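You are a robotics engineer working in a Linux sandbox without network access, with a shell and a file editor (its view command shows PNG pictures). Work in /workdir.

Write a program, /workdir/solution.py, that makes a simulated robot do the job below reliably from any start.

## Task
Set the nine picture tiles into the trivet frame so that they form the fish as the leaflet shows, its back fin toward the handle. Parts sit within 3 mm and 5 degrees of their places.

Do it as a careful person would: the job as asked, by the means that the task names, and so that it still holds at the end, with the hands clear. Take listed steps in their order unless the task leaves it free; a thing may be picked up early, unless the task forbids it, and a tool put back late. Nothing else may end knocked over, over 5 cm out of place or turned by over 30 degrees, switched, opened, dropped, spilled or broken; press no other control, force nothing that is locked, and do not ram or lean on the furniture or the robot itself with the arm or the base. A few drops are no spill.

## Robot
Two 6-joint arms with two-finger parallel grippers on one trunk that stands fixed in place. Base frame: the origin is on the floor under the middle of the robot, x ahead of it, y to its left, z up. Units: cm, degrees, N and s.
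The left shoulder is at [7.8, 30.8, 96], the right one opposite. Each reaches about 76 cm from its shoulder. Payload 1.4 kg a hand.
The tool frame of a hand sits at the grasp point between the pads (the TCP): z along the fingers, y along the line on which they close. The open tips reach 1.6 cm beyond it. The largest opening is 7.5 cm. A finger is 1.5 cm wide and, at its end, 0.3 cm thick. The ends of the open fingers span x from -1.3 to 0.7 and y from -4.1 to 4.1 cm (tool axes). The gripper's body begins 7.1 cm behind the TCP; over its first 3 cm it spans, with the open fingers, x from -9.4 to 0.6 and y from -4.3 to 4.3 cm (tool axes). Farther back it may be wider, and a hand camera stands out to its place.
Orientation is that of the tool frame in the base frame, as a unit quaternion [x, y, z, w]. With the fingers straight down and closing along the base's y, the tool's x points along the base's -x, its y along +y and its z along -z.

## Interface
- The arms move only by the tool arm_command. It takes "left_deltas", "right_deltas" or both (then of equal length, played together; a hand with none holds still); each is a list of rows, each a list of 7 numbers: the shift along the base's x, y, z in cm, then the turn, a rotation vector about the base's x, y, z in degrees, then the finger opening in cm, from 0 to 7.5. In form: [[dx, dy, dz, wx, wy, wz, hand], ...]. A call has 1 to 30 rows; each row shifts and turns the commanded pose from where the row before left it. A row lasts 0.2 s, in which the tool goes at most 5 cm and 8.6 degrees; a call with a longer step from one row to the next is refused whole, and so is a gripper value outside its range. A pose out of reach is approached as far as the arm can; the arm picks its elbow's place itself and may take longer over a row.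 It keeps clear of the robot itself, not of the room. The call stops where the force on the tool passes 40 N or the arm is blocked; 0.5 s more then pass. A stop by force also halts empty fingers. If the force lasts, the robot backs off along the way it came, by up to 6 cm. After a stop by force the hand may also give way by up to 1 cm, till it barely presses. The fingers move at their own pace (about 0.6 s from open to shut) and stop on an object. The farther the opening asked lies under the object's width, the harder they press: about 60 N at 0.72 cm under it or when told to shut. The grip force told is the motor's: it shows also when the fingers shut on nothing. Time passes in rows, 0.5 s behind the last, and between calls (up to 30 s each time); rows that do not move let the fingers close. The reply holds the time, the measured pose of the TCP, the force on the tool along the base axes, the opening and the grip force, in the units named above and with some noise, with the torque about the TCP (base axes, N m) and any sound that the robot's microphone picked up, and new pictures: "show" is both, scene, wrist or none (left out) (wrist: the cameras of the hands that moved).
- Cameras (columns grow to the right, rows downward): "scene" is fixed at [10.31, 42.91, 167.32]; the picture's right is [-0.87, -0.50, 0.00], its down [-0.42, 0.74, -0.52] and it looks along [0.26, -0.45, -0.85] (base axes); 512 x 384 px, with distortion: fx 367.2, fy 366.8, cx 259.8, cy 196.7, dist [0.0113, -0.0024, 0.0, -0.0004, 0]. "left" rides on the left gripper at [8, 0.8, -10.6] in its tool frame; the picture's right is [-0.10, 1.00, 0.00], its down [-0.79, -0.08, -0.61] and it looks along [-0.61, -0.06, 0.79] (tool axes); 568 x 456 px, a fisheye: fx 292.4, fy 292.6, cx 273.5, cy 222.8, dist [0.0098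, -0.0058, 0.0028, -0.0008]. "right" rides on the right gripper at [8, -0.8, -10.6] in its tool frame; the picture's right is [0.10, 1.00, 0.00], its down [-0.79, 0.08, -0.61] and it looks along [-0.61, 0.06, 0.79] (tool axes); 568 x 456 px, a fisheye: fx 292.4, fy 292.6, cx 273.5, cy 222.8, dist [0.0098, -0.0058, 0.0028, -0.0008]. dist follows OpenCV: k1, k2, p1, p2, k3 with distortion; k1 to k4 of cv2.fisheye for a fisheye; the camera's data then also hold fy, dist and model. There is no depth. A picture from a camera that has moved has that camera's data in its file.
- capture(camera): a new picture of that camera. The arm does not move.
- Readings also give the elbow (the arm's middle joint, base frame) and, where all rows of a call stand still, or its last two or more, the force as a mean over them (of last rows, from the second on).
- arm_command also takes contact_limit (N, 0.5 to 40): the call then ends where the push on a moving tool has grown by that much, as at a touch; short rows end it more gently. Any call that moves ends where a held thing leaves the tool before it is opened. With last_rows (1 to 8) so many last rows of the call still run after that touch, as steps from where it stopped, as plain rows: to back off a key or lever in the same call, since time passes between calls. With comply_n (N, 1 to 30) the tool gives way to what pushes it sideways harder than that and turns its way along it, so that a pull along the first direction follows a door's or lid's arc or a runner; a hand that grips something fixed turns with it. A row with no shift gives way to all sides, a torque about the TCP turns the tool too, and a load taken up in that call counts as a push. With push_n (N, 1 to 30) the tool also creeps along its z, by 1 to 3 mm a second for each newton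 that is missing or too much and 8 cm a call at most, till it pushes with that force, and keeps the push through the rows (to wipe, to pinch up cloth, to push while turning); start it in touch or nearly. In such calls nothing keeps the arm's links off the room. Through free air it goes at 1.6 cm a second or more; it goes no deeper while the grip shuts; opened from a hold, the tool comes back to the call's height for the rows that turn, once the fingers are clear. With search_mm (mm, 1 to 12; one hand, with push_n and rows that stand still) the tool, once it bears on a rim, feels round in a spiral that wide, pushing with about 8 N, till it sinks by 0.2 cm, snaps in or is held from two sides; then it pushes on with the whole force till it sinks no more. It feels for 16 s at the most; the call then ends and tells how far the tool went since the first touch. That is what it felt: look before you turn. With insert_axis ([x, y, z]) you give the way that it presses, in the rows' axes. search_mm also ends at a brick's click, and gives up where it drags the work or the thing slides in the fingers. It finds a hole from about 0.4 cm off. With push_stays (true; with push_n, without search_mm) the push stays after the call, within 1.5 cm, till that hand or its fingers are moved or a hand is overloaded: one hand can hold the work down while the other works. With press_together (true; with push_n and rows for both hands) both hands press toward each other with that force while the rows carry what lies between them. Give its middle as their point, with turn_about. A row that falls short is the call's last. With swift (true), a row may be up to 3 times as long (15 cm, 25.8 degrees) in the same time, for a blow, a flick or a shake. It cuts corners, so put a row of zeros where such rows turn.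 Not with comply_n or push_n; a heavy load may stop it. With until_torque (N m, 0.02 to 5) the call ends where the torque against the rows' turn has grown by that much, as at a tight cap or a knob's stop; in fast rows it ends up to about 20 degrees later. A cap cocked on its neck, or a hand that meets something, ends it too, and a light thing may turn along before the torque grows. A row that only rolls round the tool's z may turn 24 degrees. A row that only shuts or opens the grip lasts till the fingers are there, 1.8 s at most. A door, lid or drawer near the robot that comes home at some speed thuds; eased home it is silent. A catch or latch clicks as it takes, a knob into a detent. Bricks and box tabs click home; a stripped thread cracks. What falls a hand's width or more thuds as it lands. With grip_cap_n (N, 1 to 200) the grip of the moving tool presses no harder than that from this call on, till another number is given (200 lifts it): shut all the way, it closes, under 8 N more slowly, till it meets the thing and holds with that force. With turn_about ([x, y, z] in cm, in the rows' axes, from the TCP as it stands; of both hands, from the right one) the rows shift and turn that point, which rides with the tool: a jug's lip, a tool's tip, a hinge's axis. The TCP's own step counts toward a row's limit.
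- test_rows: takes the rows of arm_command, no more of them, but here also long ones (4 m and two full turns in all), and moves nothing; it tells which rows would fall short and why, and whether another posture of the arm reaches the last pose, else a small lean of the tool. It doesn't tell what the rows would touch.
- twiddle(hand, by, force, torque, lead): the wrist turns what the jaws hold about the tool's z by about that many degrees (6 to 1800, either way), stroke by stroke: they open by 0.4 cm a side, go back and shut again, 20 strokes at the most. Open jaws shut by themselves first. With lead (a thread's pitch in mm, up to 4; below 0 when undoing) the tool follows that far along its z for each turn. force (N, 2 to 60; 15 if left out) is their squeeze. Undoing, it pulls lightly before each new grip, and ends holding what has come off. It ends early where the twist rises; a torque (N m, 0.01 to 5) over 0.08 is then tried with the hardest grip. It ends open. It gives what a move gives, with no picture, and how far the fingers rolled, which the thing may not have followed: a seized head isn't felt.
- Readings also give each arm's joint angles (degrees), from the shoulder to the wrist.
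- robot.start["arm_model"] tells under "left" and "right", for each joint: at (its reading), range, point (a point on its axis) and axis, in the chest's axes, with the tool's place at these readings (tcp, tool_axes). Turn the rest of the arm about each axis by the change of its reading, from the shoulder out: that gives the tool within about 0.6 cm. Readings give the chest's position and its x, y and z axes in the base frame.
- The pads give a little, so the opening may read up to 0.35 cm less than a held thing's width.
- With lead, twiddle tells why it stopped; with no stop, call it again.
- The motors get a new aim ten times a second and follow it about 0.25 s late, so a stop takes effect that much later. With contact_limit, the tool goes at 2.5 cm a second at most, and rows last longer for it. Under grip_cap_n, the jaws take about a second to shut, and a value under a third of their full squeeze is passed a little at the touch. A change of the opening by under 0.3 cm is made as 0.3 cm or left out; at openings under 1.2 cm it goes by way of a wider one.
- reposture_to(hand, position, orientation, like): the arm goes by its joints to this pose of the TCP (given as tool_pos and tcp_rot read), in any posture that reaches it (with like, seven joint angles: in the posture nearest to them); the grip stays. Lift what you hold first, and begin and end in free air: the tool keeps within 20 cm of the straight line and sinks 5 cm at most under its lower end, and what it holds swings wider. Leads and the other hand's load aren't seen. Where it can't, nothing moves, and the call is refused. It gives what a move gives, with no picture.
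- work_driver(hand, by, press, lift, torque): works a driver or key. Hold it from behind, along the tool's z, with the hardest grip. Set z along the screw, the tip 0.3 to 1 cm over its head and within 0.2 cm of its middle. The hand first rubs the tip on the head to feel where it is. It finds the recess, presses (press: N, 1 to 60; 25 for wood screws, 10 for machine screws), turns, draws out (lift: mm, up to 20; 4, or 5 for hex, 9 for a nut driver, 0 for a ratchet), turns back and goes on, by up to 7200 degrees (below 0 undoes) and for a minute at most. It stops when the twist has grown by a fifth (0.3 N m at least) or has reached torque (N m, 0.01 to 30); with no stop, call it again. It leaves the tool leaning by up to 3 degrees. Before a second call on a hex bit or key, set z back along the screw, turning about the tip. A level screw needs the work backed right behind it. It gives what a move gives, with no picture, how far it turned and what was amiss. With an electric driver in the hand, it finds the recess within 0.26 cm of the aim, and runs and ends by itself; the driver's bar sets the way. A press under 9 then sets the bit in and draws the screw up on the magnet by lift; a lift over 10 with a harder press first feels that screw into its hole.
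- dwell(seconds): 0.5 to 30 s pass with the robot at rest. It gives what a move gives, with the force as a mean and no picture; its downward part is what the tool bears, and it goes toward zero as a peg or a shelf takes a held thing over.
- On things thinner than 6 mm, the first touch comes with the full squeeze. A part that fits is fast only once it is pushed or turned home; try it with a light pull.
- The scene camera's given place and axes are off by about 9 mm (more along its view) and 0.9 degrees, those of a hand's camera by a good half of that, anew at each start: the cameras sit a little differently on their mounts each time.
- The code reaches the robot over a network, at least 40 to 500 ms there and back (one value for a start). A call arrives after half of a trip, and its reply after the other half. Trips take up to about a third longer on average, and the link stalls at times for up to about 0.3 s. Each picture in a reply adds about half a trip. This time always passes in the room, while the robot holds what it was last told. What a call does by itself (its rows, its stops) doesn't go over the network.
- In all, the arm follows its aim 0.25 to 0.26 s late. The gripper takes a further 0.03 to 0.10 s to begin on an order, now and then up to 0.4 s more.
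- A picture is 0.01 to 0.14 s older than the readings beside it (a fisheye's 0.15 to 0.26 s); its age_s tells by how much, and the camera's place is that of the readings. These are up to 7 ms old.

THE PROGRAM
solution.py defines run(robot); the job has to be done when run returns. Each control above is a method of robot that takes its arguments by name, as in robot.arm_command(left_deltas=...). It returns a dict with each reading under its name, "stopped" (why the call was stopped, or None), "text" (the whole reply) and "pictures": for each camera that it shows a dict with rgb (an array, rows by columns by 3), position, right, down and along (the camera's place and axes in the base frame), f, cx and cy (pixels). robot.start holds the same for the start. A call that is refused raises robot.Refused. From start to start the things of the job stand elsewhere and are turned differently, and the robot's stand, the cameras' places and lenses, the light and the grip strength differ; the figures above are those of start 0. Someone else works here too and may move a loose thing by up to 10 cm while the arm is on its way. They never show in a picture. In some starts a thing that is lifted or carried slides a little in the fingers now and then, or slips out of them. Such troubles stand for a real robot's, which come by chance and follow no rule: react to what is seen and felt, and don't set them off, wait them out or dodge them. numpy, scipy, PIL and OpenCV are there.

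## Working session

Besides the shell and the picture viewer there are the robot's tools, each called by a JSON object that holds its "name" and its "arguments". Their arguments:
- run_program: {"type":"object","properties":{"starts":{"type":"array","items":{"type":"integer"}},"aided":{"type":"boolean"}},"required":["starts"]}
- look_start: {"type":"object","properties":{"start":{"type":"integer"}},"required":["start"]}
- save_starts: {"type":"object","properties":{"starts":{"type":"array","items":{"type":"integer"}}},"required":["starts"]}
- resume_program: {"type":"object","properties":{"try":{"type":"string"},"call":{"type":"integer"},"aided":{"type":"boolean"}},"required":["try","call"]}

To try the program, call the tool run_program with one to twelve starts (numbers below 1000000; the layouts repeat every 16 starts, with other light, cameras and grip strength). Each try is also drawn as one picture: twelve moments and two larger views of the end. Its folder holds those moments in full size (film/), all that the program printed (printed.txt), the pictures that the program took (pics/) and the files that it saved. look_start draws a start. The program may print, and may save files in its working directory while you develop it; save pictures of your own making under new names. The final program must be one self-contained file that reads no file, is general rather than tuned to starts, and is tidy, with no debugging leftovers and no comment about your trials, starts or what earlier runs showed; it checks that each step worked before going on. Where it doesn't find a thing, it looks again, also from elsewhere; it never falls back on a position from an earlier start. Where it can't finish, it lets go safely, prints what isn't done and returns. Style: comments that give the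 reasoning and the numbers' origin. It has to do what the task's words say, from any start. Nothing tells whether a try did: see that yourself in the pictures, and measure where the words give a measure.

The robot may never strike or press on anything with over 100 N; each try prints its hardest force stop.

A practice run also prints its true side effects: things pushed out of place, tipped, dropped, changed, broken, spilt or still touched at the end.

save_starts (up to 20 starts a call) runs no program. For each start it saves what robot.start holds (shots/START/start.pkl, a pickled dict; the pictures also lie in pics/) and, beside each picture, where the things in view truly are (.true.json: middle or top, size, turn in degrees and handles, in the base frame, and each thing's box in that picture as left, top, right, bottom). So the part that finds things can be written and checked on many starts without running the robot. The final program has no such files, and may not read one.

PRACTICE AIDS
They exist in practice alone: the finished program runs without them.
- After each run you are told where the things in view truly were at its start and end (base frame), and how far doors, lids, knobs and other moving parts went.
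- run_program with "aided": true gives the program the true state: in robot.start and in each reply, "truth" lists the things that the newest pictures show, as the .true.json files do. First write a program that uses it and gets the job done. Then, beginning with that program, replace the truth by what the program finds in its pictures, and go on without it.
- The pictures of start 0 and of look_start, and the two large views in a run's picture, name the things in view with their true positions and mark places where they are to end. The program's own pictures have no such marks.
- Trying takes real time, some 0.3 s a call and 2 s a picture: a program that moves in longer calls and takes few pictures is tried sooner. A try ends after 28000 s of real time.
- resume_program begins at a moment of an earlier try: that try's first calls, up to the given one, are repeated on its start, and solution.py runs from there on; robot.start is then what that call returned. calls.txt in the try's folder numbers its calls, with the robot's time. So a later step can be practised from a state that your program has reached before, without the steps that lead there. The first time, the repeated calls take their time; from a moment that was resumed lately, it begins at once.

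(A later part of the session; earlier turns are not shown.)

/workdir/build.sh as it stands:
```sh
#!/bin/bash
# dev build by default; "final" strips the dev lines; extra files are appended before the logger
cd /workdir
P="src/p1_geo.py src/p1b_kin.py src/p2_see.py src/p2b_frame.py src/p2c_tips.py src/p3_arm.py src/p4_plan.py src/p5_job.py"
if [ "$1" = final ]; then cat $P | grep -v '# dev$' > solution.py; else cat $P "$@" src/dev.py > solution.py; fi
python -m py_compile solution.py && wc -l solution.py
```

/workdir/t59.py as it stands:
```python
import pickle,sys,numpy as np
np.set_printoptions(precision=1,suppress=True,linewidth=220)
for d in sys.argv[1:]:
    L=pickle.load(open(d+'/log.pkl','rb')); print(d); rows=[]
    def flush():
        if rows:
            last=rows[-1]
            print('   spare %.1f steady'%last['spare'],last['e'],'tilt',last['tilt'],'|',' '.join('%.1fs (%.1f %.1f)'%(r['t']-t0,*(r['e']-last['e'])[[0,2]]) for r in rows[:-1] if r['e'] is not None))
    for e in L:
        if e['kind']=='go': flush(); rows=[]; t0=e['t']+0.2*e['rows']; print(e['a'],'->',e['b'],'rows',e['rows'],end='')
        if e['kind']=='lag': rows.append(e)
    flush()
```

```bash
cd /workdir && export OMP_NUM_THREADS=1 OPENBLAS_NUM_THREADS=1; cp v/final_051.py solution.py; python t59.py runs/061_start2 runs/061_start3
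```

```text
runs/061_start2
12 -> 4 rows 6   spare 4.2 steady [-0.1 -0.9 -1.8] tilt 1 | 0.7s (0.1 0.0) 0.7s (0.1 0.0) 0.7s (0.1 0.0) 0.7s (0.1 0.0) 0.7s (0.1 0.0)
4 -> 12 rows 6   spare 11.8 steady [-0.  -0.9 -1.7] tilt 0 | 1.0s (0.0 0.0) 1.0s (-0.1 0.0) 1.0s (-0.1 0.0) 1.0s (-0.1 0.0) 1.0s (-0.1 0.0)
12 -> 2 rows 11   spare 2.1 steady [-0.3 -1.  -1.8] tilt 0 | 1.0s (0.1 0.0) 1.0s (0.1 0.0) 1.0s (0.1 0.0) 1.0s (0.1 0.0) 1.0s (0.1 0.0)
2 -> 12 rows 10   spare 11.9 steady [ 0.  -0.9 -1.7] tilt 0 | 1.0s (-0.1 -0.0) 1.0s (-0.1 -0.0) 1.0s (-0.1 -0.0) 1.0s (-0.1 -0.0) 1.0s (-0.1 -0.0)
12 -> 1 rows 18   spare 1.2 steady [-0.6 -1.  -1.9] tilt 0 | 1.2s (0.1 0.0) 1.2s (0.1 0.0) 1.2s (0.1 0.0) 1.2s (0.1 0.0) 1.2s (0.1 0.0)
1 -> 12 rows 16   spare 11.9 steady [-0.  -1.1 -1.8] tilt 0 | 1.0s (-0.1 -0.0) 1.0s (-0.1 -0.0) 1.0s (-0.1 -0.0) 1.0s (-0.1 -0.0) 1.0s (-0.1 -0.0)
12 -> 1 rows 18   spare 1.2 steady [-0.6 -1.  -1.9] tilt 1 | 1.0s (-0.0 -0.0) 1.0s (-0.0 -0.0) 1.0s (-0.0 -0.0) 1.0s (-0.0 -0.0) 1.0s (-0.0 -0.0)
1 -> 4 rows 11   spare 4.0 steady [-0.1 -0.9 -1.8] tilt 0 | 1.0s (-0.0 -0.0) 1.0s (-0.0 -0.0) 1.0s (-0.0 -0.0) 1.0s (-0.0 -0.0) 1.0s (-0.0 -0.0)
4 -> 1.5 rows 8   spare 1.5 steady [-0.5 -1.  -1.9] tilt 1 | 1.0s (0.0 -0.0) 1.0s (0.0 -0.0) 1.0s (0.0 -0.0) 1.0s (0.0 -0.0) 1.0s (0.0 -0.0)
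1.5 -> 6 rows 11   spare 6.1 steady [-0.1 -1.  -1.8] tilt 0 | 1.1s (-0.0 0.0) 1.1s (-0.0 0.0) 1.1s (-0.0 0.0) 1.1s (-0.0 0.0) 1.1s (-0.0 0.0)
runs/061_start3
12 -> 4 rows 6   spare 4.0 steady [-0.5  0.5 -1.6] tilt 1 | 0.6s (0.0 0.0) 0.6s (0.0 0.0) 0.6s (0.0 0.0) 0.6s (0.0 0.0) 0.6s (0.0 0.0)
4 -> 12 rows 6   spare 11.8 steady [-0.5  0.4 -1.5] tilt 1 | 0.8s (-0.1 -0.0) 0.8s (-0.1 -0.0) 0.8s (-0.1 -0.0) 0.8s (-0.1 -0.0) 0.8s (-0.1 -0.0)
12 -> 2 rows 11   spare 2.2 steady [-0.7  0.4 -1.7] tilt 2 | 0.7s (0.0 0.0) 0.7s (0.0 0.0) 0.7s (0.0 0.0) 0.7s (0.0 0.0) 0.7s (0.0 0.0)
2 -> 12 rows 10   spare 11.9 steady [-0.5  0.4 -1.5] tilt 1 | 0.7s (-0.0 -0.0) 0.7s (-0.0 -0.0) 0.7s (-0.0 -0.0) 0.7s (-0.0 -0.0) 0.7s (-0.0 -0.0)
12 -> 1 rows 18   spare 1.0 steady [-1.1  0.6 -2. ] tilt 4 | 0.9s (-0.2 -0.2) 0.9s (-0.2 -0.2) 0.9s (-0.2 -0.2) 0.9s (-0.2 -0.2) 0.9s (-0.2 -0.2)
1 -> 12 rows 18   spare 12.0 steady [-0.5  0.4 -1.4] tilt 3 | 0.7s (-0.1 -0.0) 0.7s (-0.2 -0.0) 0.7s (-0.2 -0.0) 0.7s (-0.2 -0.0) 0.7s (-0.2 -0.0)
12 -> 1 rows 18   spare 1.1 steady [-1.1  0.6 -2.1] tilt 5 | 0.7s (0.0 0.0) 0.7s (0.0 0.0) 0.7s (0.0 0.0) 0.7s (0.0 0.0) 0.7s (0.0 0.0)
1 -> 4 rows 12   spare 4.0 steady [-0.7  0.6 -1.5] tilt 3 | 0.7s (-0.0 -0.0) 0.7s (-0.0 -0.0) 0.7s (-0.0 -0.0) 0.7s (-0.0 -0.0) 0.7s (-0.0 -0.0)
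4 -> 1.5 rows 9   spare 1.5 steady [-1.   0.5 -1.8] tilt 1 | 0.7s (0.0 0.0) 0.7s (0.0 0.0) 0.7s (0.0 0.0) 0.7s (0.0 0.0) 0.7s (0.0 0.0)
1.5 -> 6 rows 11   spare 5.8 steady [-0.6  0.4 -1.6] tilt 1 | 0.7s (-0.0 0.0) 0.7s (-0.0 -0.1) 0.7s (-0.0 -0.1) 0.7s (-0.0 -0.1) 0.7s (-0.0 -0.1)
```

```bash
cd /workdir && cp -r src v/src_062 && ./build.sh src/x_slide.py
```

```text
1782 solution.py
```

{"name": "run_program", "arguments": {"starts": [0,2,3,9,6], "aided": true}}

```text
start 0: the program ran to its end; ended at 196 s after 123 calls; force stops 0; side effects: none; picture: runs/062_start0/film.png
truly, at the start (base frame, cm): teal picture tile middle [56.1, -22.5, 75.7], turned -172.0 degrees; yellow picture tile middle [54.9, 6.4, 75.7], turned -72.0 degrees; blue picture tile middle [68.8, 10.1, 75.7], turned -88.0 degrees; pink picture tile middle [41.9, -28.4, 75.7], turned 59.0 degrees; orange picture tile middle [53.8, 17.8, 75.7], turned 157.0 degrees; green picture tile middle [54.8, -41.8, 75.7], turned -77.0 degrees; purple picture tile middle [32.4, -20.7, 75.7], turned 77.0 degrees; red picture tile middle [51.0, 30.2, 75.7], turned -61.0 degrees; grey picture tile middle [45.3, -37.8, 75.7], turned 55.0 degrees; mould yoke middle [41.5, 47.0, 77.3], turned 0.0 degrees; mould yoke middle [48.0, 47.0, 77.3], turned 0.0 degrees; clamp bar middle [34.0, 65.0, 75.8], turned -90.0 degrees; plaster mould half middle [57.1, 47.0, 80.2], turned 90.0 degrees
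truly, at the end (base frame, cm): teal picture tile middle [56.1, -22.5, 75.7], turned -172.0 degrees; yellow picture tile middle [54.9, 6.4, 75.7], turned -72.0 degrees; blue picture tile middle [51.2, -13.2, 76.7], turned -90.0 degrees; pink picture tile middle [41.9, -28.4, 75.7], turned 59.0 degrees; orange picture tile middle [53.8, 17.8, 75.7], turned 157.0 degrees; green picture tile middle [54.8, -41.8, 75.7], turned -77.0 degrees; purple picture tile middle [32.4, -20.7, 75.7], turned 77.0 degrees; red picture tile middle [51.0, 30.2, 75.7], turned -61.0 degrees; grey picture tile middle [45.3, -37.8, 75.7], turned 55.0 degrees; mould yoke middle [41.5, 47.0, 77.3], turned 0.0 degrees; mould yoke middle [48.0, 47.0, 77.3], turned 0.0 degrees; plaster mould half middle [57.1, 47.0, 80.2], turned 90.0 degrees
truly, parts that move: spares box back clip turns from 0 (shut) to 120 (open) degrees: 0 at the start, 0 to 0 on the way, 0 at the end
blue now (array([72., 10.]), np.float64(67.5), np.int64(0))
slide [72. 10.] 40 [-7.7  6.4  0. ]
seated ['blue']

start 2: the program ran to its end; ended at 264 s after 154 calls; force stops 0; side effects: none; picture: runs/062_start2/film.png
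truly, at the start (base frame, cm): teal picture tile middle [36.4, -32.8, 75.7], turned -48.0 degrees; yellow picture tile middle [65.5, 15.7, 75.7], turned -31.0 degrees; blue picture tile middle [51.2, 10.5, 75.7], turned -151.0 degrees; pink picture tile middle [44.9, -23.4, 75.7], turned 65.0 degrees; orange picture tile middle [40.5, 15.9, 75.7], turned 45.0 degrees; green picture tile middle [56.6, -23.0, 75.7], turned 79.0 degrees; purple picture tile middle [32.1, -7.3, 75.7], turned 159.0 degrees; red picture tile middle [56.2, 31.1, 75.7], turned 50.0 degrees; grey picture tile middle [53.6, -37.9, 75.7], turned -87.0 degrees; mould yoke middle [41.5, 47.0, 77.3], turned 0.0 degrees; mould yoke middle [48.0, 47.0, 77.3], turned 0.0 degrees; clamp bar middle [34.0, 65.0, 75.8], turned -90.0 degrees; plaster mould half middle [57.1, 47.0, 80.2], turned 90.0 degrees
truly, at the end (base frame, cm): teal picture tile middle [36.4, -32.8, 75.7], turned -48.0 degrees; yellow picture tile middle [51.2, -8.0, 76.7], turned -90.0 degrees; blue picture tile middle [51.2, 10.5, 75.7], turned -151.0 degrees; pink picture tile middle [44.9, -23.4, 75.7], turned 65.0 degrees; orange picture tile middle [40.5, 15.9, 75.7], turned 45.0 degrees; green picture tile middle [56.6, -23.0, 75.7], turned 79.0 degrees; purple picture tile middle [32.1, -7.3, 75.7], turned 159.0 degrees; red picture tile middle [56.2, 31.1, 75.7], turned 50.0 degrees; grey picture tile middle [53.6, -37.9, 75.7], turned -87.0 degrees; mould yoke middle [41.5, 47.0, 77.3], turned 0.0 degrees; clamp bar middle [34.0, 65.0, 75.8], turned -90.0 degrees; mould yoke middle [48.0, 47.0, 77.3], turned 0.0 degrees; plaster mould half middle [57.1, 47.0, 80.2], turned 90.0 degrees
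truly, parts that move: spares box back clip turns from 0 (shut) to 120 (open) degrees: 0 at the start, 0 to 0 on the way, 0 at the end
yellow now (array([74.3, 15.1]), np.float64(68.3), np.int64(0))
slide [74.3 15.1] 45 [-9.4  3.4  0. ]
slide [73.5 15.6] 45 [-9.4  3.4  0. ]
slide [73.  15.7] 40 [-9.4  3.4  0. ]
seated ['yellow']

start 3: the program ran to its end; ended at 204 s after 130 calls; force stops 0; side effects: none; picture: runs/062_start3/film.png
truly, at the start (base frame, cm): teal picture tile middle [49.1, -27.2, 75.7], turned -137.0 degrees; yellow picture tile middle [66.0, 21.4, 75.7], turned 89.0 degrees; blue picture tile middle [41.2, 12.3, 75.7], turned -163.0 degrees; pink picture tile middle [48.7, -37.7, 75.7], turned 93.0 degrees; orange picture tile middle [44.0, 34.7, 75.7], turned -46.0 degrees; green picture tile middle [57.7, -31.4, 75.7], turned -16.0 degrees; purple picture tile middle [35.2, -22.1, 75.7], turned 138.0 degrees; red picture tile middle [35.7, 27.0, 75.7], turned -98.0 degrees; grey picture tile middle [31.5, -8.3, 75.7], turned 87.0 degrees; trivet frame middle [47.8, -3.0, 75.8], turned -90.0 degrees; leaflet middle [73.5, -12.6, 88.3], turned -92.0 degrees
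truly, at the end (base frame, cm): teal picture tile middle [49.1, -27.2, 75.7], turned -137.0 degrees; yellow picture tile middle [51.2, -3.0, 76.7], turned -90.0 degrees; blue picture tile middle [41.2, 12.3, 75.7], turned -163.0 degrees; pink picture tile middle [48.7, -37.7, 75.7], turned 93.0 degrees; orange picture tile middle [44.0, 34.7, 75.7], turned -46.0 degrees; green picture tile middle [57.7, -31.4, 75.7], turned -16.0 degrees; purple picture tile middle [35.2, -22.1, 75.7], turned 138.0 degrees; red picture tile middle [35.7, 27.0, 75.7], turned -98.0 degrees; grey picture tile middle [31.5, -8.3, 75.7], turned 87.0 degrees; mould yoke middle [41.5, 52.0, 77.3], turned 0.0 degrees; mould yoke middle [48.0, 52.0, 77.3], turned 0.0 degrees; plaster mould half middle [57.1, 52.0, 80.2], turned 90.0 degrees
truly, parts that move: spares box back clip turns from 0 (shut) to 120 (open) degrees: 0 at the start, 0 to 0 on the way, 0 at the end; spares box front clip turns from 0 (shut) to 120 (open) degrees: 0 at the start, 0 to 0 on the way, 0 at the end
yellow now (array([74.8, 22.8]), np.float64(67.5), np.int64(0))
slide [74.8 22.8] 40 [-9.4  3.4  0. ]
seated ['yellow']

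start 9: the program ran to its end; ended at 219 s after 134 calls; force stops 0; side effects: none; picture: runs/062_start9/film.png
truly, at the start (base frame, cm): teal picture tile middle [41.4, -10.0, 75.7], turned -137.0 degrees; yellow picture tile middle [58.2, 22.3, 75.7], turned -7.0 degrees; blue picture tile middle [42.0, 23.0, 75.7], turned -111.0 degrees; pink picture tile middle [53.7, -12.5, 75.7], turned 115.0 degrees; orange picture tile middle [58.7, 32.3, 75.7], turned -42.0 degrees; green picture tile middle [62.6, -21.8, 75.7], turned 166.0 degrees; purple picture tile middle [39.2, -18.4, 75.7], turned 17.0 degrees; red picture tile middle [33.5, 27.1, 75.7], turned -10.0 degrees; grey picture tile middle [52.6, -26.1, 75.7], turned 54.0 degrees; mould yoke middle [41.5, 62.0, 77.3], turned 0.0 degrees; mould yoke middle [48.0, 62.0, 77.3], turned 0.0 degrees; trivet frame middle [47.8, 7.0, 75.8], turned -90.0 degrees; plaster mould half middle [57.1, 62.0, 80.2], turned 90.0 degrees; clamp bar middle [34.0, 80.0, 75.8], turned -90.0 degrees
truly, at the end (base frame, cm): teal picture tile middle [41.4, -10.0, 75.7], turned -137.0 degrees; yellow picture tile middle [58.2, 22.3, 75.7], turned -7.0 degrees; blue picture tile middle [42.0, 23.0, 75.7], turned -111.0 degrees; pink picture tile middle [53.7, -12.5, 75.7], turned 115.0 degrees; orange picture tile middle [58.7, 32.3, 75.7], turned -42.0 degrees; green picture tile middle [46.0, 1.7, 76.7], turned -90.0 degrees; purple picture tile middle [39.2, -18.4, 75.7], turned 17.0 degrees; red picture tile middle [33.5, 27.1, 75.7], turned -10.0 degrees; grey picture tile middle [52.6, -26.1, 75.7], turned 54.0 degrees; mould yoke middle [41.5, 62.0, 77.3], turned 0.0 degrees; mould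 yoke middle [48.0, 62.0, 77.3], turned 0.0 degrees; plaster mould half middle [57.1, 62.0, 80.2], turned 90.0 degrees; clamp bar middle [34.0, 80.0, 75.8], turned -90.0 degrees
truly, parts that move: spares box back clip turns from 0 (shut) to 120 (open) degrees: 0 at the start, 0 to 0 on the way, 0 at the end
green now (array([ 75.3, -20.5]), np.float64(68.2), np.int64(0))
slide [ 75.3 -20.5] 45 [-10.   0.   0.]
slide [ 74.5 -20.6] 40 [-10.   0.   0.]
seated ['green']

start 6: the program ran to its end; ended at 247 s after 126 calls; force stops 0; side effects: none; picture: runs/062_start6/film.png
truly, at the start (base frame, cm): teal picture tile middle [39.9, -24.2, 75.7], turned -74.0 degrees; yellow picture tile middle [59.4, 24.7, 75.7], turned 61.0 degrees; blue picture tile middle [50.3, 25.7, 75.7], turned -171.0 degrees; pink picture tile middle [40.0, -14.6, 75.7], turned 58.0 degrees; orange picture tile middle [44.0, 17.9, 75.7], turned 29.0 degrees; green picture tile middle [61.1, -21.7, 75.7], turned 33.0 degrees; purple picture tile middle [32.2, -14.1, 75.7], turned -13.0 degrees; red picture tile middle [43.2, 32.3, 75.7], turned 81.0 degrees; grey picture tile middle [38.3, -33.6, 75.7], turned -101.0 degrees; trivet frame middle [47.8, 2.0, 75.8], turned -90.0 degrees
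truly, at the end (base frame, cm): teal picture tile middle [39.9, -24.2, 75.7], turned -74.0 degrees; yellow picture tile middle [59.4, 24.7, 75.7], turned 61.0 degrees; blue picture tile middle [50.3, 25.7, 75.7], turned -171.0 degrees; pink picture tile middle [40.0, -14.6, 75.7], turned 58.0 degrees; orange picture tile middle [44.0, 17.9, 75.7], turned 29.0 degrees; green picture tile middle [46.0, -3.2, 76.7], turned -90.0 degrees; purple picture tile middle [32.2, -14.1, 75.7], turned -13.0 degrees; red picture tile middle [43.2, 32.3, 75.7], turned 81.0 degrees; grey picture tile middle [38.3, -33.6, 75.7], turned -101.0 degrees; plaster mould half middle [57.1, 57.0, 80.2], turned 90.0 degrees
truly, parts that move: spares box back clip turns from 0 (shut) to 120 (open) degrees: 0 at the start, 0 to 0 on the way, 0 at the end
green now (array([ 68.8, -25.8]), np.float64(61.2), np.int64(6))
slide [ 68.8 -25.8] 30 [-7.  0.  0.]
seated ['green']
```

```bash
cd /workdir && ./build.sh final && cp solution.py v/final_063.py && awk 'length>105' solution.py | wc -l; grep -n -i "# dev\|note(\|\.dbg\|truth\|open(\|pickle" solution.py; grep -n -i "#.*\(trial\|earlier\|showed\|test\| runs\| start\)" solution.py; python -m pyflakes solution.py 2>&1 | head
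```

```text
1691 solution.py
0
241:        # The table is the brightest large surface in sight.
937:# The robot's own stand, as test_rows tells it to a cm or so: a hand is stopped short of this box.
python3.13: No module named pyflakes
```

{"name": "run_program", "arguments": {"starts": [818,819,824,825,826,827,828,829]}}

```text
start 818: the program ran to its end; ended at 831 s after 477 calls; force stops 0; side effects: none; picture: runs/063_start818/film.png
truly, at the start (base frame, cm): teal picture tile middle [36.4, -32.8, 75.7], turned -48.0 degrees; yellow picture tile middle [65.5, 15.7, 75.7], turned -31.0 degrees; blue picture tile middle [51.2, 10.5, 75.7], turned -151.0 degrees; pink picture tile middle [44.9, -23.4, 75.7], turned 65.0 degrees; orange picture tile middle [40.5, 15.9, 75.7], turned 45.0 degrees; green picture tile middle [56.6, -23.0, 75.7], turned 79.0 degrees; purple picture tile middle [32.1, -7.3, 75.7], turned 159.0 degrees; red picture tile middle [56.2, 31.1, 75.7], turned 50.0 degrees; grey picture tile middle [53.6, -37.9, 75.7], turned -87.0 degrees; mould yoke middle [41.5, 47.0, 77.3], turned 0.0 degrees; mould yoke middle [48.0, 47.0, 77.3], turned 0.0 degrees; trivet frame middle [47.8, -8.0, 75.8], turned -90.0 degrees; plaster mould half middle [57.1, 47.0, 80.2], turned 90.0 degrees; clamp bar middle [34.0, 65.0, 75.8], turned -90.0 degrees; leaflet middle [75.0, -14.1, 88.3], turned -77.0 degrees
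truly, at the end (base frame, cm): teal picture tile middle [51.2, -2.8, 76.7], turned -90.0 degrees; yellow picture tile middle [51.3, -8.0, 76.7], turned -90.0 degrees; blue picture tile middle [51.2, -13.2, 76.7], turned -90.0 degrees; pink picture tile middle [46.0, -2.8, 76.7], turned -90.0 degrees; orange picture tile middle [46.0, -8.0, 76.7], turned -90.0 degrees; green picture tile middle [46.0, -13.2, 76.7], turned -90.0 degrees; purple picture tile middle [40.8, -2.8, 76.7], turned -90.0 degrees; red picture tile middle [40.8, -8.0, 76.7], turned -90.0 degrees; grey picture tile middle [40.8, -13.1, 76.7], turned -90.0 degrees; mould yoke middle [41.5, 47.0, 77.3], turned 0.0 degrees; clamp bar middle [34.0, 65.0, 75.8], turned -90.0 degrees; mould yoke middle [48.0, 47.0, 77.3], turned 0.0 degrees; plaster mould half middle [57.1, 47.0, 80.2], turned 90.0 degrees
truly, parts that move: spares box back clip turns from 0 (shut) to 120 (open) degrees: 0 at the start, 0 to 0 on the way, 0 at the end
Setting the orange tile: the right hand was stopped: stopped in row 5 (right hand): the held thing left the tool; the commanded pose is now the measured one.
Setting the purple tile: the right hand was stopped: stopped in row 4 (right hand): the held thing left the tool; the commanded pose is now the measured one.
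All nine tiles are seated.

start 819: the program ran to its end; ended at 677 s after 475 calls; force stops 0; side effects: none; picture: runs/063_start819/film.png
truly, at the start (base frame, cm): teal picture tile middle [49.1, -27.2, 75.7], turned -137.0 degrees; yellow picture tile middle [66.0, 21.4, 75.7], turned 89.0 degrees; blue picture tile middle [41.2, 12.3, 75.7], turned -163.0 degrees; pink picture tile middle [48.7, -37.7, 75.7], turned 93.0 degrees; orange picture tile middle [44.0, 34.7, 75.7], turned -46.0 degrees; green picture tile middle [57.7, -31.4, 75.7], turned -16.0 degrees; purple picture tile middle [35.2, -22.1, 75.7], turned 138.0 degrees; red picture tile middle [35.7, 27.0, 75.7], turned -98.0 degrees; grey picture tile middle [31.5, -8.3, 75.7], turned 87.0 degrees; trivet frame middle [47.8, -3.0, 75.8], turned -90.0 degrees
truly, at the end (base frame, cm): teal picture tile middle [51.3, 2.1, 76.7], turned -90.0 degrees; yellow picture tile middle [51.2, -3.0, 76.7], turned -90.0 degrees; blue picture tile middle [51.2, -8.2, 76.7], turned -90.0 degrees; pink picture tile middle [46.0, 2.2, 76.7], turned -90.0 degrees; orange picture tile middle [46.0, -3.0, 76.7], turned -90.0 degrees; green picture tile middle [46.0, -8.3, 76.7], turned -90.0 degrees; purple picture tile middle [40.7, 2.2, 76.7], turned -90.0 degrees; red picture tile middle [40.9, -3.0, 76.7], turned -90.0 degrees; grey picture tile middle [40.8, -8.2, 76.7], turned -89.0 degrees; mould yoke middle [41.5, 52.0, 77.3], turned 0.0 degrees; mould yoke middle [48.0, 52.0, 77.3], turned 0.0 degrees; clamp bar middle [34.0, 70.0, 75.8], turned -90.0 degrees; plaster mould half middle [57.1, 52.0, 80.2], turned 90.0 degrees
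truly, parts that move: spares box back clip turns from 0 (shut) to 120 (open) degrees: 0 at the start, 0 to 0 on the way, 0 at the end
Setting the yellow tile: the yellow tile is not where it was.
All nine tiles are seated.

start 824: the program ran to its end; ended at 678 s after 512 calls; force stops 0; side effects: none; picture: runs/063_start824/film.png
truly, at the start (base frame, cm): teal picture tile middle [46.8, -35.6, 75.7], turned 63.0 degrees; yellow picture tile middle [60.5, 22.0, 75.7], turned -161.0 degrees; blue picture tile middle [42.7, 11.3, 75.7], turned -107.0 degrees; pink picture tile middle [50.6, -20.6, 75.7], turned 159.0 degrees; orange picture tile middle [41.5, -24.1, 75.7], turned -179.0 degrees; green picture tile middle [63.6, -30.2, 75.7], turned 66.0 degrees; purple picture tile middle [36.7, -11.2, 75.7], turned 112.0 degrees; red picture tile middle [48.2, 22.4, 75.7], turned -61.0 degrees; grey picture tile middle [55.5, -30.1, 75.7], turned -101.0 degrees; mould yoke middle [46.5, 52.0, 77.3], turned 0.0 degrees; mould yoke middle [53.0, 52.0, 77.3], turned 0.0 degrees; trivet frame middle [52.8, -3.0, 75.8], turned -90.0 degrees; plaster mould half middle [62.1, 52.0, 80.2], turned 90.0 degrees; clamp bar middle [39.0, 70.0, 75.8], turned -90.0 degrees
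truly, at the end (base frame, cm): teal picture tile middle [56.2, 2.2, 76.7], turned -90.0 degrees; yellow picture tile middle [56.2, -3.0, 76.7], turned -90.0 degrees; blue picture tile middle [56.2, -8.2, 76.7], turned -90.0 degrees; pink picture tile middle [51.0, 2.2, 76.7], turned -90.0 degrees; orange picture tile middle [51.0, -3.0, 76.7], turned -90.0 degrees; green picture tile middle [51.0, -8.3, 76.7], turned -90.0 degrees; purple picture tile middle [45.8, 2.2, 76.7], turned -90.0 degrees; red picture tile middle [45.8, -3.0, 76.7], turned -90.0 degrees; grey picture tile middle [45.8, -8.1, 76.7], turned -90.0 degrees; mould yoke middle [46.5, 52.0, 77.3], turned 0.0 degrees; clamp bar middle [39.0, 70.0, 75.8], turned -90.0 degrees; mould yoke middle [53.0, 52.0, 77.3], turned 0.0 degrees; plaster mould half middle [62.1, 52.0, 80.2], turned 90.0 degrees
truly, parts that move: spares box back clip turns from 0 (shut) to 120 (open) degrees: 0 at the start, 0 to 0 on the way, 0 at the end
Setting the yellow tile: the left hand was stopped: stopped in row 13 (left hand): the held thing left the tool; the commanded pose is now the measured one.
Setting the pink tile: the left hand was stopped: stopped in row 1 (left hand): the held thing left the tool; the commanded pose is now the measured one.
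Setting the red tile: the left hand was stopped: stopped in row 1 (left hand): the held thing left the tool; the commanded pose is now the measured one.
All nine tiles are seated.

start 825: the program ran to its end; ended at 575 s after 419 calls; force stops 0; side effects: none; picture: runs/063_start825/film.png
truly, at the start (base frame, cm): teal picture tile middle [41.4, -10.0, 75.7], turned -137.0 degrees; yellow picture tile middle [58.2, 22.4, 75.7], turned -7.0 degrees; blue picture tile middle [42.0, 23.1, 75.7], turned -111.0 degrees; pink picture tile middle [53.7, -12.5, 75.7], turned 115.0 degrees; orange picture tile middle [58.7, 32.3, 75.7], turned -42.0 degrees; green picture tile middle [62.6, -21.8, 75.7], turned 166.0 degrees; purple picture tile middle [39.3, -18.4, 75.7], turned 17.0 degrees; red picture tile middle [33.5, 27.1, 75.7], turned -10.0 degrees; grey picture tile middle [52.6, -26.1, 75.7], turned 54.0 degrees; trivet frame middle [47.8, 7.0, 75.8], turned -90.0 degrees
truly, at the end (base frame, cm): teal picture tile middle [51.3, 12.2, 76.7], turned -90.0 degrees; yellow picture tile middle [51.2, 7.0, 76.7], turned -90.0 degrees; blue picture tile middle [51.3, 1.8, 76.7], turned -90.0 degrees; pink picture tile middle [46.0, 12.2, 76.7], turned -90.0 degrees; orange picture tile middle [46.1, 7.0, 76.7], turned -90.0 degrees; green picture tile middle [46.0, 1.8, 76.7], turned -90.0 degrees; purple picture tile middle [40.8, 12.2, 76.7], turned -90.0 degrees; red picture tile middle [40.8, 7.1, 76.7], turned -90.0 degrees; grey picture tile middle [40.8, 1.8, 76.7], turned -90.0 degrees; mould yoke middle [41.5, 62.0, 77.3], turned 0.0 degrees; mould yoke middle [48.0, 62.0, 77.3], turned 0.0 degrees; plaster mould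 half middle [57.1, 62.0, 80.2], turned 90.0 degrees; clamp bar middle [34.0, 80.0, 75.8], turned -90.0 degrees
truly, parts that move: spares box back clip turns from 0 (shut) to 120 (open) degrees: 0 at the start, 0 to 0 on the way, 0 at the end
All nine tiles are seated.

start 826: the program ran to its end; ended at 654 s after 455 calls; force stops 0; side effects: none; picture: runs/063_start826/film.png
truly, at the start (base frame, cm): teal picture tile middle [42.6, -25.3, 75.7], turned 96.0 degrees; yellow picture tile middle [52.5, 18.6, 75.7], turned 52.0 degrees; blue picture tile middle [41.5, 22.1, 75.7], turned -173.0 degrees; pink picture tile middle [43.8, -40.0, 75.7], turned 179.0 degrees; orange picture tile middle [51.7, 5.9, 75.7], turned 12.0 degrees; green picture tile middle [49.5, -24.5, 75.7], turned 88.0 degrees; purple picture tile middle [29.5, -22.5, 75.7], turned 23.0 degrees; red picture tile middle [35.3, 12.3, 75.7], turned 19.0 degrees; grey picture tile middle [29.8, -37.2, 75.7], turned -73.0 degrees; trivet frame middle [42.8, -8.0, 75.8], turned -90.0 degrees; leaflet middle [70.4, -12.9, 88.3], turned -90.0 degrees
truly, at the end (base frame, cm): teal picture tile middle [46.3, -2.9, 76.7], turned -90.0 degrees; yellow picture tile middle [46.2, -8.0, 76.7], turned -90.0 degrees; blue picture tile middle [46.2, -13.3, 76.7], turned -90.0 degrees; pink picture tile middle [41.0, -2.8, 76.7], turned -90.0 degrees; orange picture tile middle [41.1, -7.9, 76.7], turned -90.0 degrees; green picture tile middle [41.0, -13.2, 76.7], turned -90.0 degrees; purple picture tile middle [35.8, -2.8, 76.7], turned -90.0 degrees; red picture tile middle [35.8, -8.0, 76.7], turned -90.0 degrees; grey picture tile middle [35.8, -13.2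, 76.7], turned -90.0 degrees; mould yoke middle [36.5, 47.0, 77.3], turned 0.0 degrees; mould yoke middle [43.0, 47.0, 77.3], turned 0.0 degrees; clamp bar middle [29.0, 65.0, 75.8], turned -90.0 degrees; plaster mould half middle [52.1, 47.0, 80.2], turned 90.0 degrees
truly, parts that move: spares box back clip turns from 0 (shut) to 120 (open) degrees: 0 at the start, 0 to 0 on the way, 0 at the end
Setting the blue tile: the right hand was stopped: stopped in row 10 (right hand): the held thing left the tool; the commanded pose is now the measured one.
Setting the purple tile: the right hand was stopped: stopped in row 7 (right hand): the held thing left the tool; the commanded pose is now the measured one.
All nine tiles are seated.

start 827: the program ran to its end; ended at 608 s after 440 calls; force stops 0; side effects: none; picture: runs/063_start827/film.png
truly, at the start (base frame, cm): teal picture tile middle [31.6, -25.5, 75.7], turned -97.0 degrees; yellow picture tile middle [54.8, 24.4, 75.7], turned 135.0 degrees; blue picture tile middle [33.2, 45.4, 75.7], turned -97.0 degrees; pink picture tile middle [52.5, -17.2, 75.7], turned -102.0 degrees; orange picture tile middle [42.3, 27.1, 75.7], turned 159.0 degrees; green picture tile middle [53.2, -9.5, 75.7], turned 29.0 degrees; purple picture tile middle [34.6, -10.8, 75.7], turned 72.0 degrees; red picture tile middle [29.3, 23.0, 75.7], turned -25.0 degrees; grey picture tile middle [39.3, -24.9, 75.7], turned 109.0 degrees; mould yoke middle [36.5, 62.0, 77.3], turned 0.0 degrees; mould yoke middle [43.0, 62.0, 77.3], turned 0.0 degrees; trivet frame middle [42.8, 7.0, 75.8], turned -90.0 degrees; plaster mould half middle [52.1, 62.0, 80.2], turned 90.0 degrees; clamp bar middle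 [29.0, 80.0, 75.8], turned -90.0 degrees
truly, at the end (base frame, cm): teal picture tile middle [46.2, 12.2, 76.7], turned -90.0 degrees; yellow picture tile middle [46.2, 7.0, 76.7], turned -90.0 degrees; blue picture tile middle [46.1, 1.8, 76.7], turned -90.0 degrees; pink picture tile middle [41.0, 12.2, 76.7], turned -90.0 degrees; orange picture tile middle [41.0, 7.0, 76.7], turned -90.0 degrees; green picture tile middle [41.0, 1.8, 76.7], turned -90.0 degrees; purple picture tile middle [35.8, 12.3, 76.7], turned -90.0 degrees; red picture tile middle [35.8, 7.0, 76.7], turned -90.0 degrees; grey picture tile middle [35.8, 1.8, 76.7], turned -90.0 degrees; mould yoke middle [36.5, 62.0, 77.3], turned 0.0 degrees; mould yoke middle [43.0, 62.0, 77.3], turned 0.0 degrees; plaster mould half middle [52.1, 62.0, 80.2], turned 90.0 degrees
truly, parts that move: spares box back clip turns from 0 (shut) to 120 (open) degrees: 0 at the start, 0 to 0 on the way, 0 at the end
Setting the teal tile: the frame is not where it was.
Setting the purple tile: the left hand was stopped: stopped in row 1 (left hand): the held thing left the tool; the commanded pose is now the measured one.
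All nine tiles are seated.

start 828: the program ran to its end; ended at 660 s after 449 calls; force stops 0; side effects: none; picture: runs/063_start828/film.png
truly, at the start (base frame, cm): teal picture tile middle [45.1, -22.8, 75.7], turned -154.0 degrees; yellow picture tile middle [54.1, 15.8, 75.7], turned 137.0 degrees; blue picture tile middle [45.7, 24.3, 75.7], turned 44.0 degrees; pink picture tile middle [36.4, -20.8, 75.7], turned -24.0 degrees; orange picture tile middle [45.9, 11.6, 75.7], turned 74.0 degrees; green picture tile middle [54.8, -23.1, 75.7], turned 69.0 degrees; purple picture tile middle [26.5, -9.0, 75.7], turned -138.0 degrees; red picture tile middle [36.5, 12.7, 75.7], turned 62.0 degrees; grey picture tile middle [48.7, -30.8, 75.7], turned -85.0 degrees; trivet frame middle [42.8, -3.0, 75.8], turned -90.0 degrees; leaflet middle [69.5, -3.2, 88.3], turned -91.0 degrees; mould yoke middle [36.5, 52.0, 77.3], turned 0.0 degrees
truly, at the end (base frame, cm): teal picture tile middle [46.2, 2.2, 76.7], turned -91.0 degrees; yellow picture tile middle [46.2, -3.0, 76.7], turned -90.0 degrees; blue picture tile middle [46.2, -8.2, 76.7], turned -90.0 degrees; pink picture tile middle [41.0, 2.3, 76.7], turned -90.0 degrees; orange picture tile middle [41.0, -3.0, 76.7], turned -90.0 degrees; green picture tile middle [41.1, -8.3, 76.7], turned -90.0 degrees; purple picture tile middle [35.8, 2.2, 76.7], turned -90.0 degrees; red picture tile middle [35.9, -3.0, 76.7], turned -90.0 degrees; grey picture tile middle [35.9, -8.2, 76.7], turned -90.0 degrees; mould yoke middle [36.5, 52.0, 77.3], turned 0.0 degrees; mould yoke middle [43.0, 52.0, 77.3], turned 0.0 degrees; clamp bar middle [29.0, 70.0, 75.8], turned -90.0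 degrees; plaster mould half middle [52.1, 52.0, 80.2], turned 90.0 degrees
truly, parts that move: spares box back clip turns from 0 (shut) to 120 (open) degrees: 0 at the start, 0 to 0 on the way, 0 at the end
Setting the teal tile: the right hand was stopped: stopped in row 2 (right hand): the held thing left the tool; the commanded pose is now the measured one.
All nine tiles are seated.

start 829: the program ran to its end; ended at 532 s after 417 calls; force stops 0; side effects: none; picture: runs/063_start829/film.png
truly, at the start (base frame, cm): teal picture tile middle [49.3, -17.0, 75.7], turned 103.0 degrees; yellow picture tile middle [65.1, 16.2, 75.7], turned 98.0 degrees; blue picture tile middle [49.1, 12.6, 75.7], turned -131.0 degrees; pink picture tile middle [36.7, -14.8, 75.7], turned -80.0 degrees; orange picture tile middle [40.2, 14.2, 75.7], turned -109.0 degrees; green picture tile middle [59.4, -17.3, 75.7], turned -63.0 degrees; purple picture tile middle [55.2, -26.6, 75.7], turned 48.0 degrees; red picture tile middle [40.1, 26.2, 75.7], turned -127.0 degrees; grey picture tile middle [47.4, -36.2, 75.7], turned -81.0 degrees; mould yoke middle [46.5, 52.0, 77.3], turned 0.0 degrees; mould yoke middle [53.0, 52.0, 77.3], turned 0.0 degrees; clamp bar middle [39.0, 70.0, 75.8], turned -90.0 degrees; trivet frame middle [52.8, -3.0, 75.8], turned -90.0 degrees; plaster mould half middle [62.1, 52.0, 80.2], turned 90.0 degrees
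truly, at the end (base frame, cm): teal picture tile middle [56.2, 2.2, 76.7], turned -90.0 degrees; yellow picture tile middle [56.1, -3.0, 76.7], turned -90.0 degrees; blue picture tile middle [56.1, -8.2, 76.7], turned -90.0 degrees; pink picture tile middle [51.0, 2.2, 76.7], turned -90.0 degrees; orange picture tile middle [51.0, -3.0, 76.7], turned -90.0 degrees; green picture tile middle [51.0, -8.1, 76.7], turned -90.0 degrees; purple picture tile middle [45.8, 2.2, 76.7], turned -90.0 degrees; red picture tile middle [45.8, -3.0, 76.7], turned -90.0 degrees; grey picture tile middle [45.8, -8.2, 76.7], turned -90.0 degrees; plaster mould half middle [62.1, 52.0, 80.2], turned 90.0 degrees
truly, parts that move: spares box back clip turns from 0 (shut) to 120 (open) degrees: 0 at the start, 0 to 0 on the way, 0 at the end
All nine tiles are seated.
```

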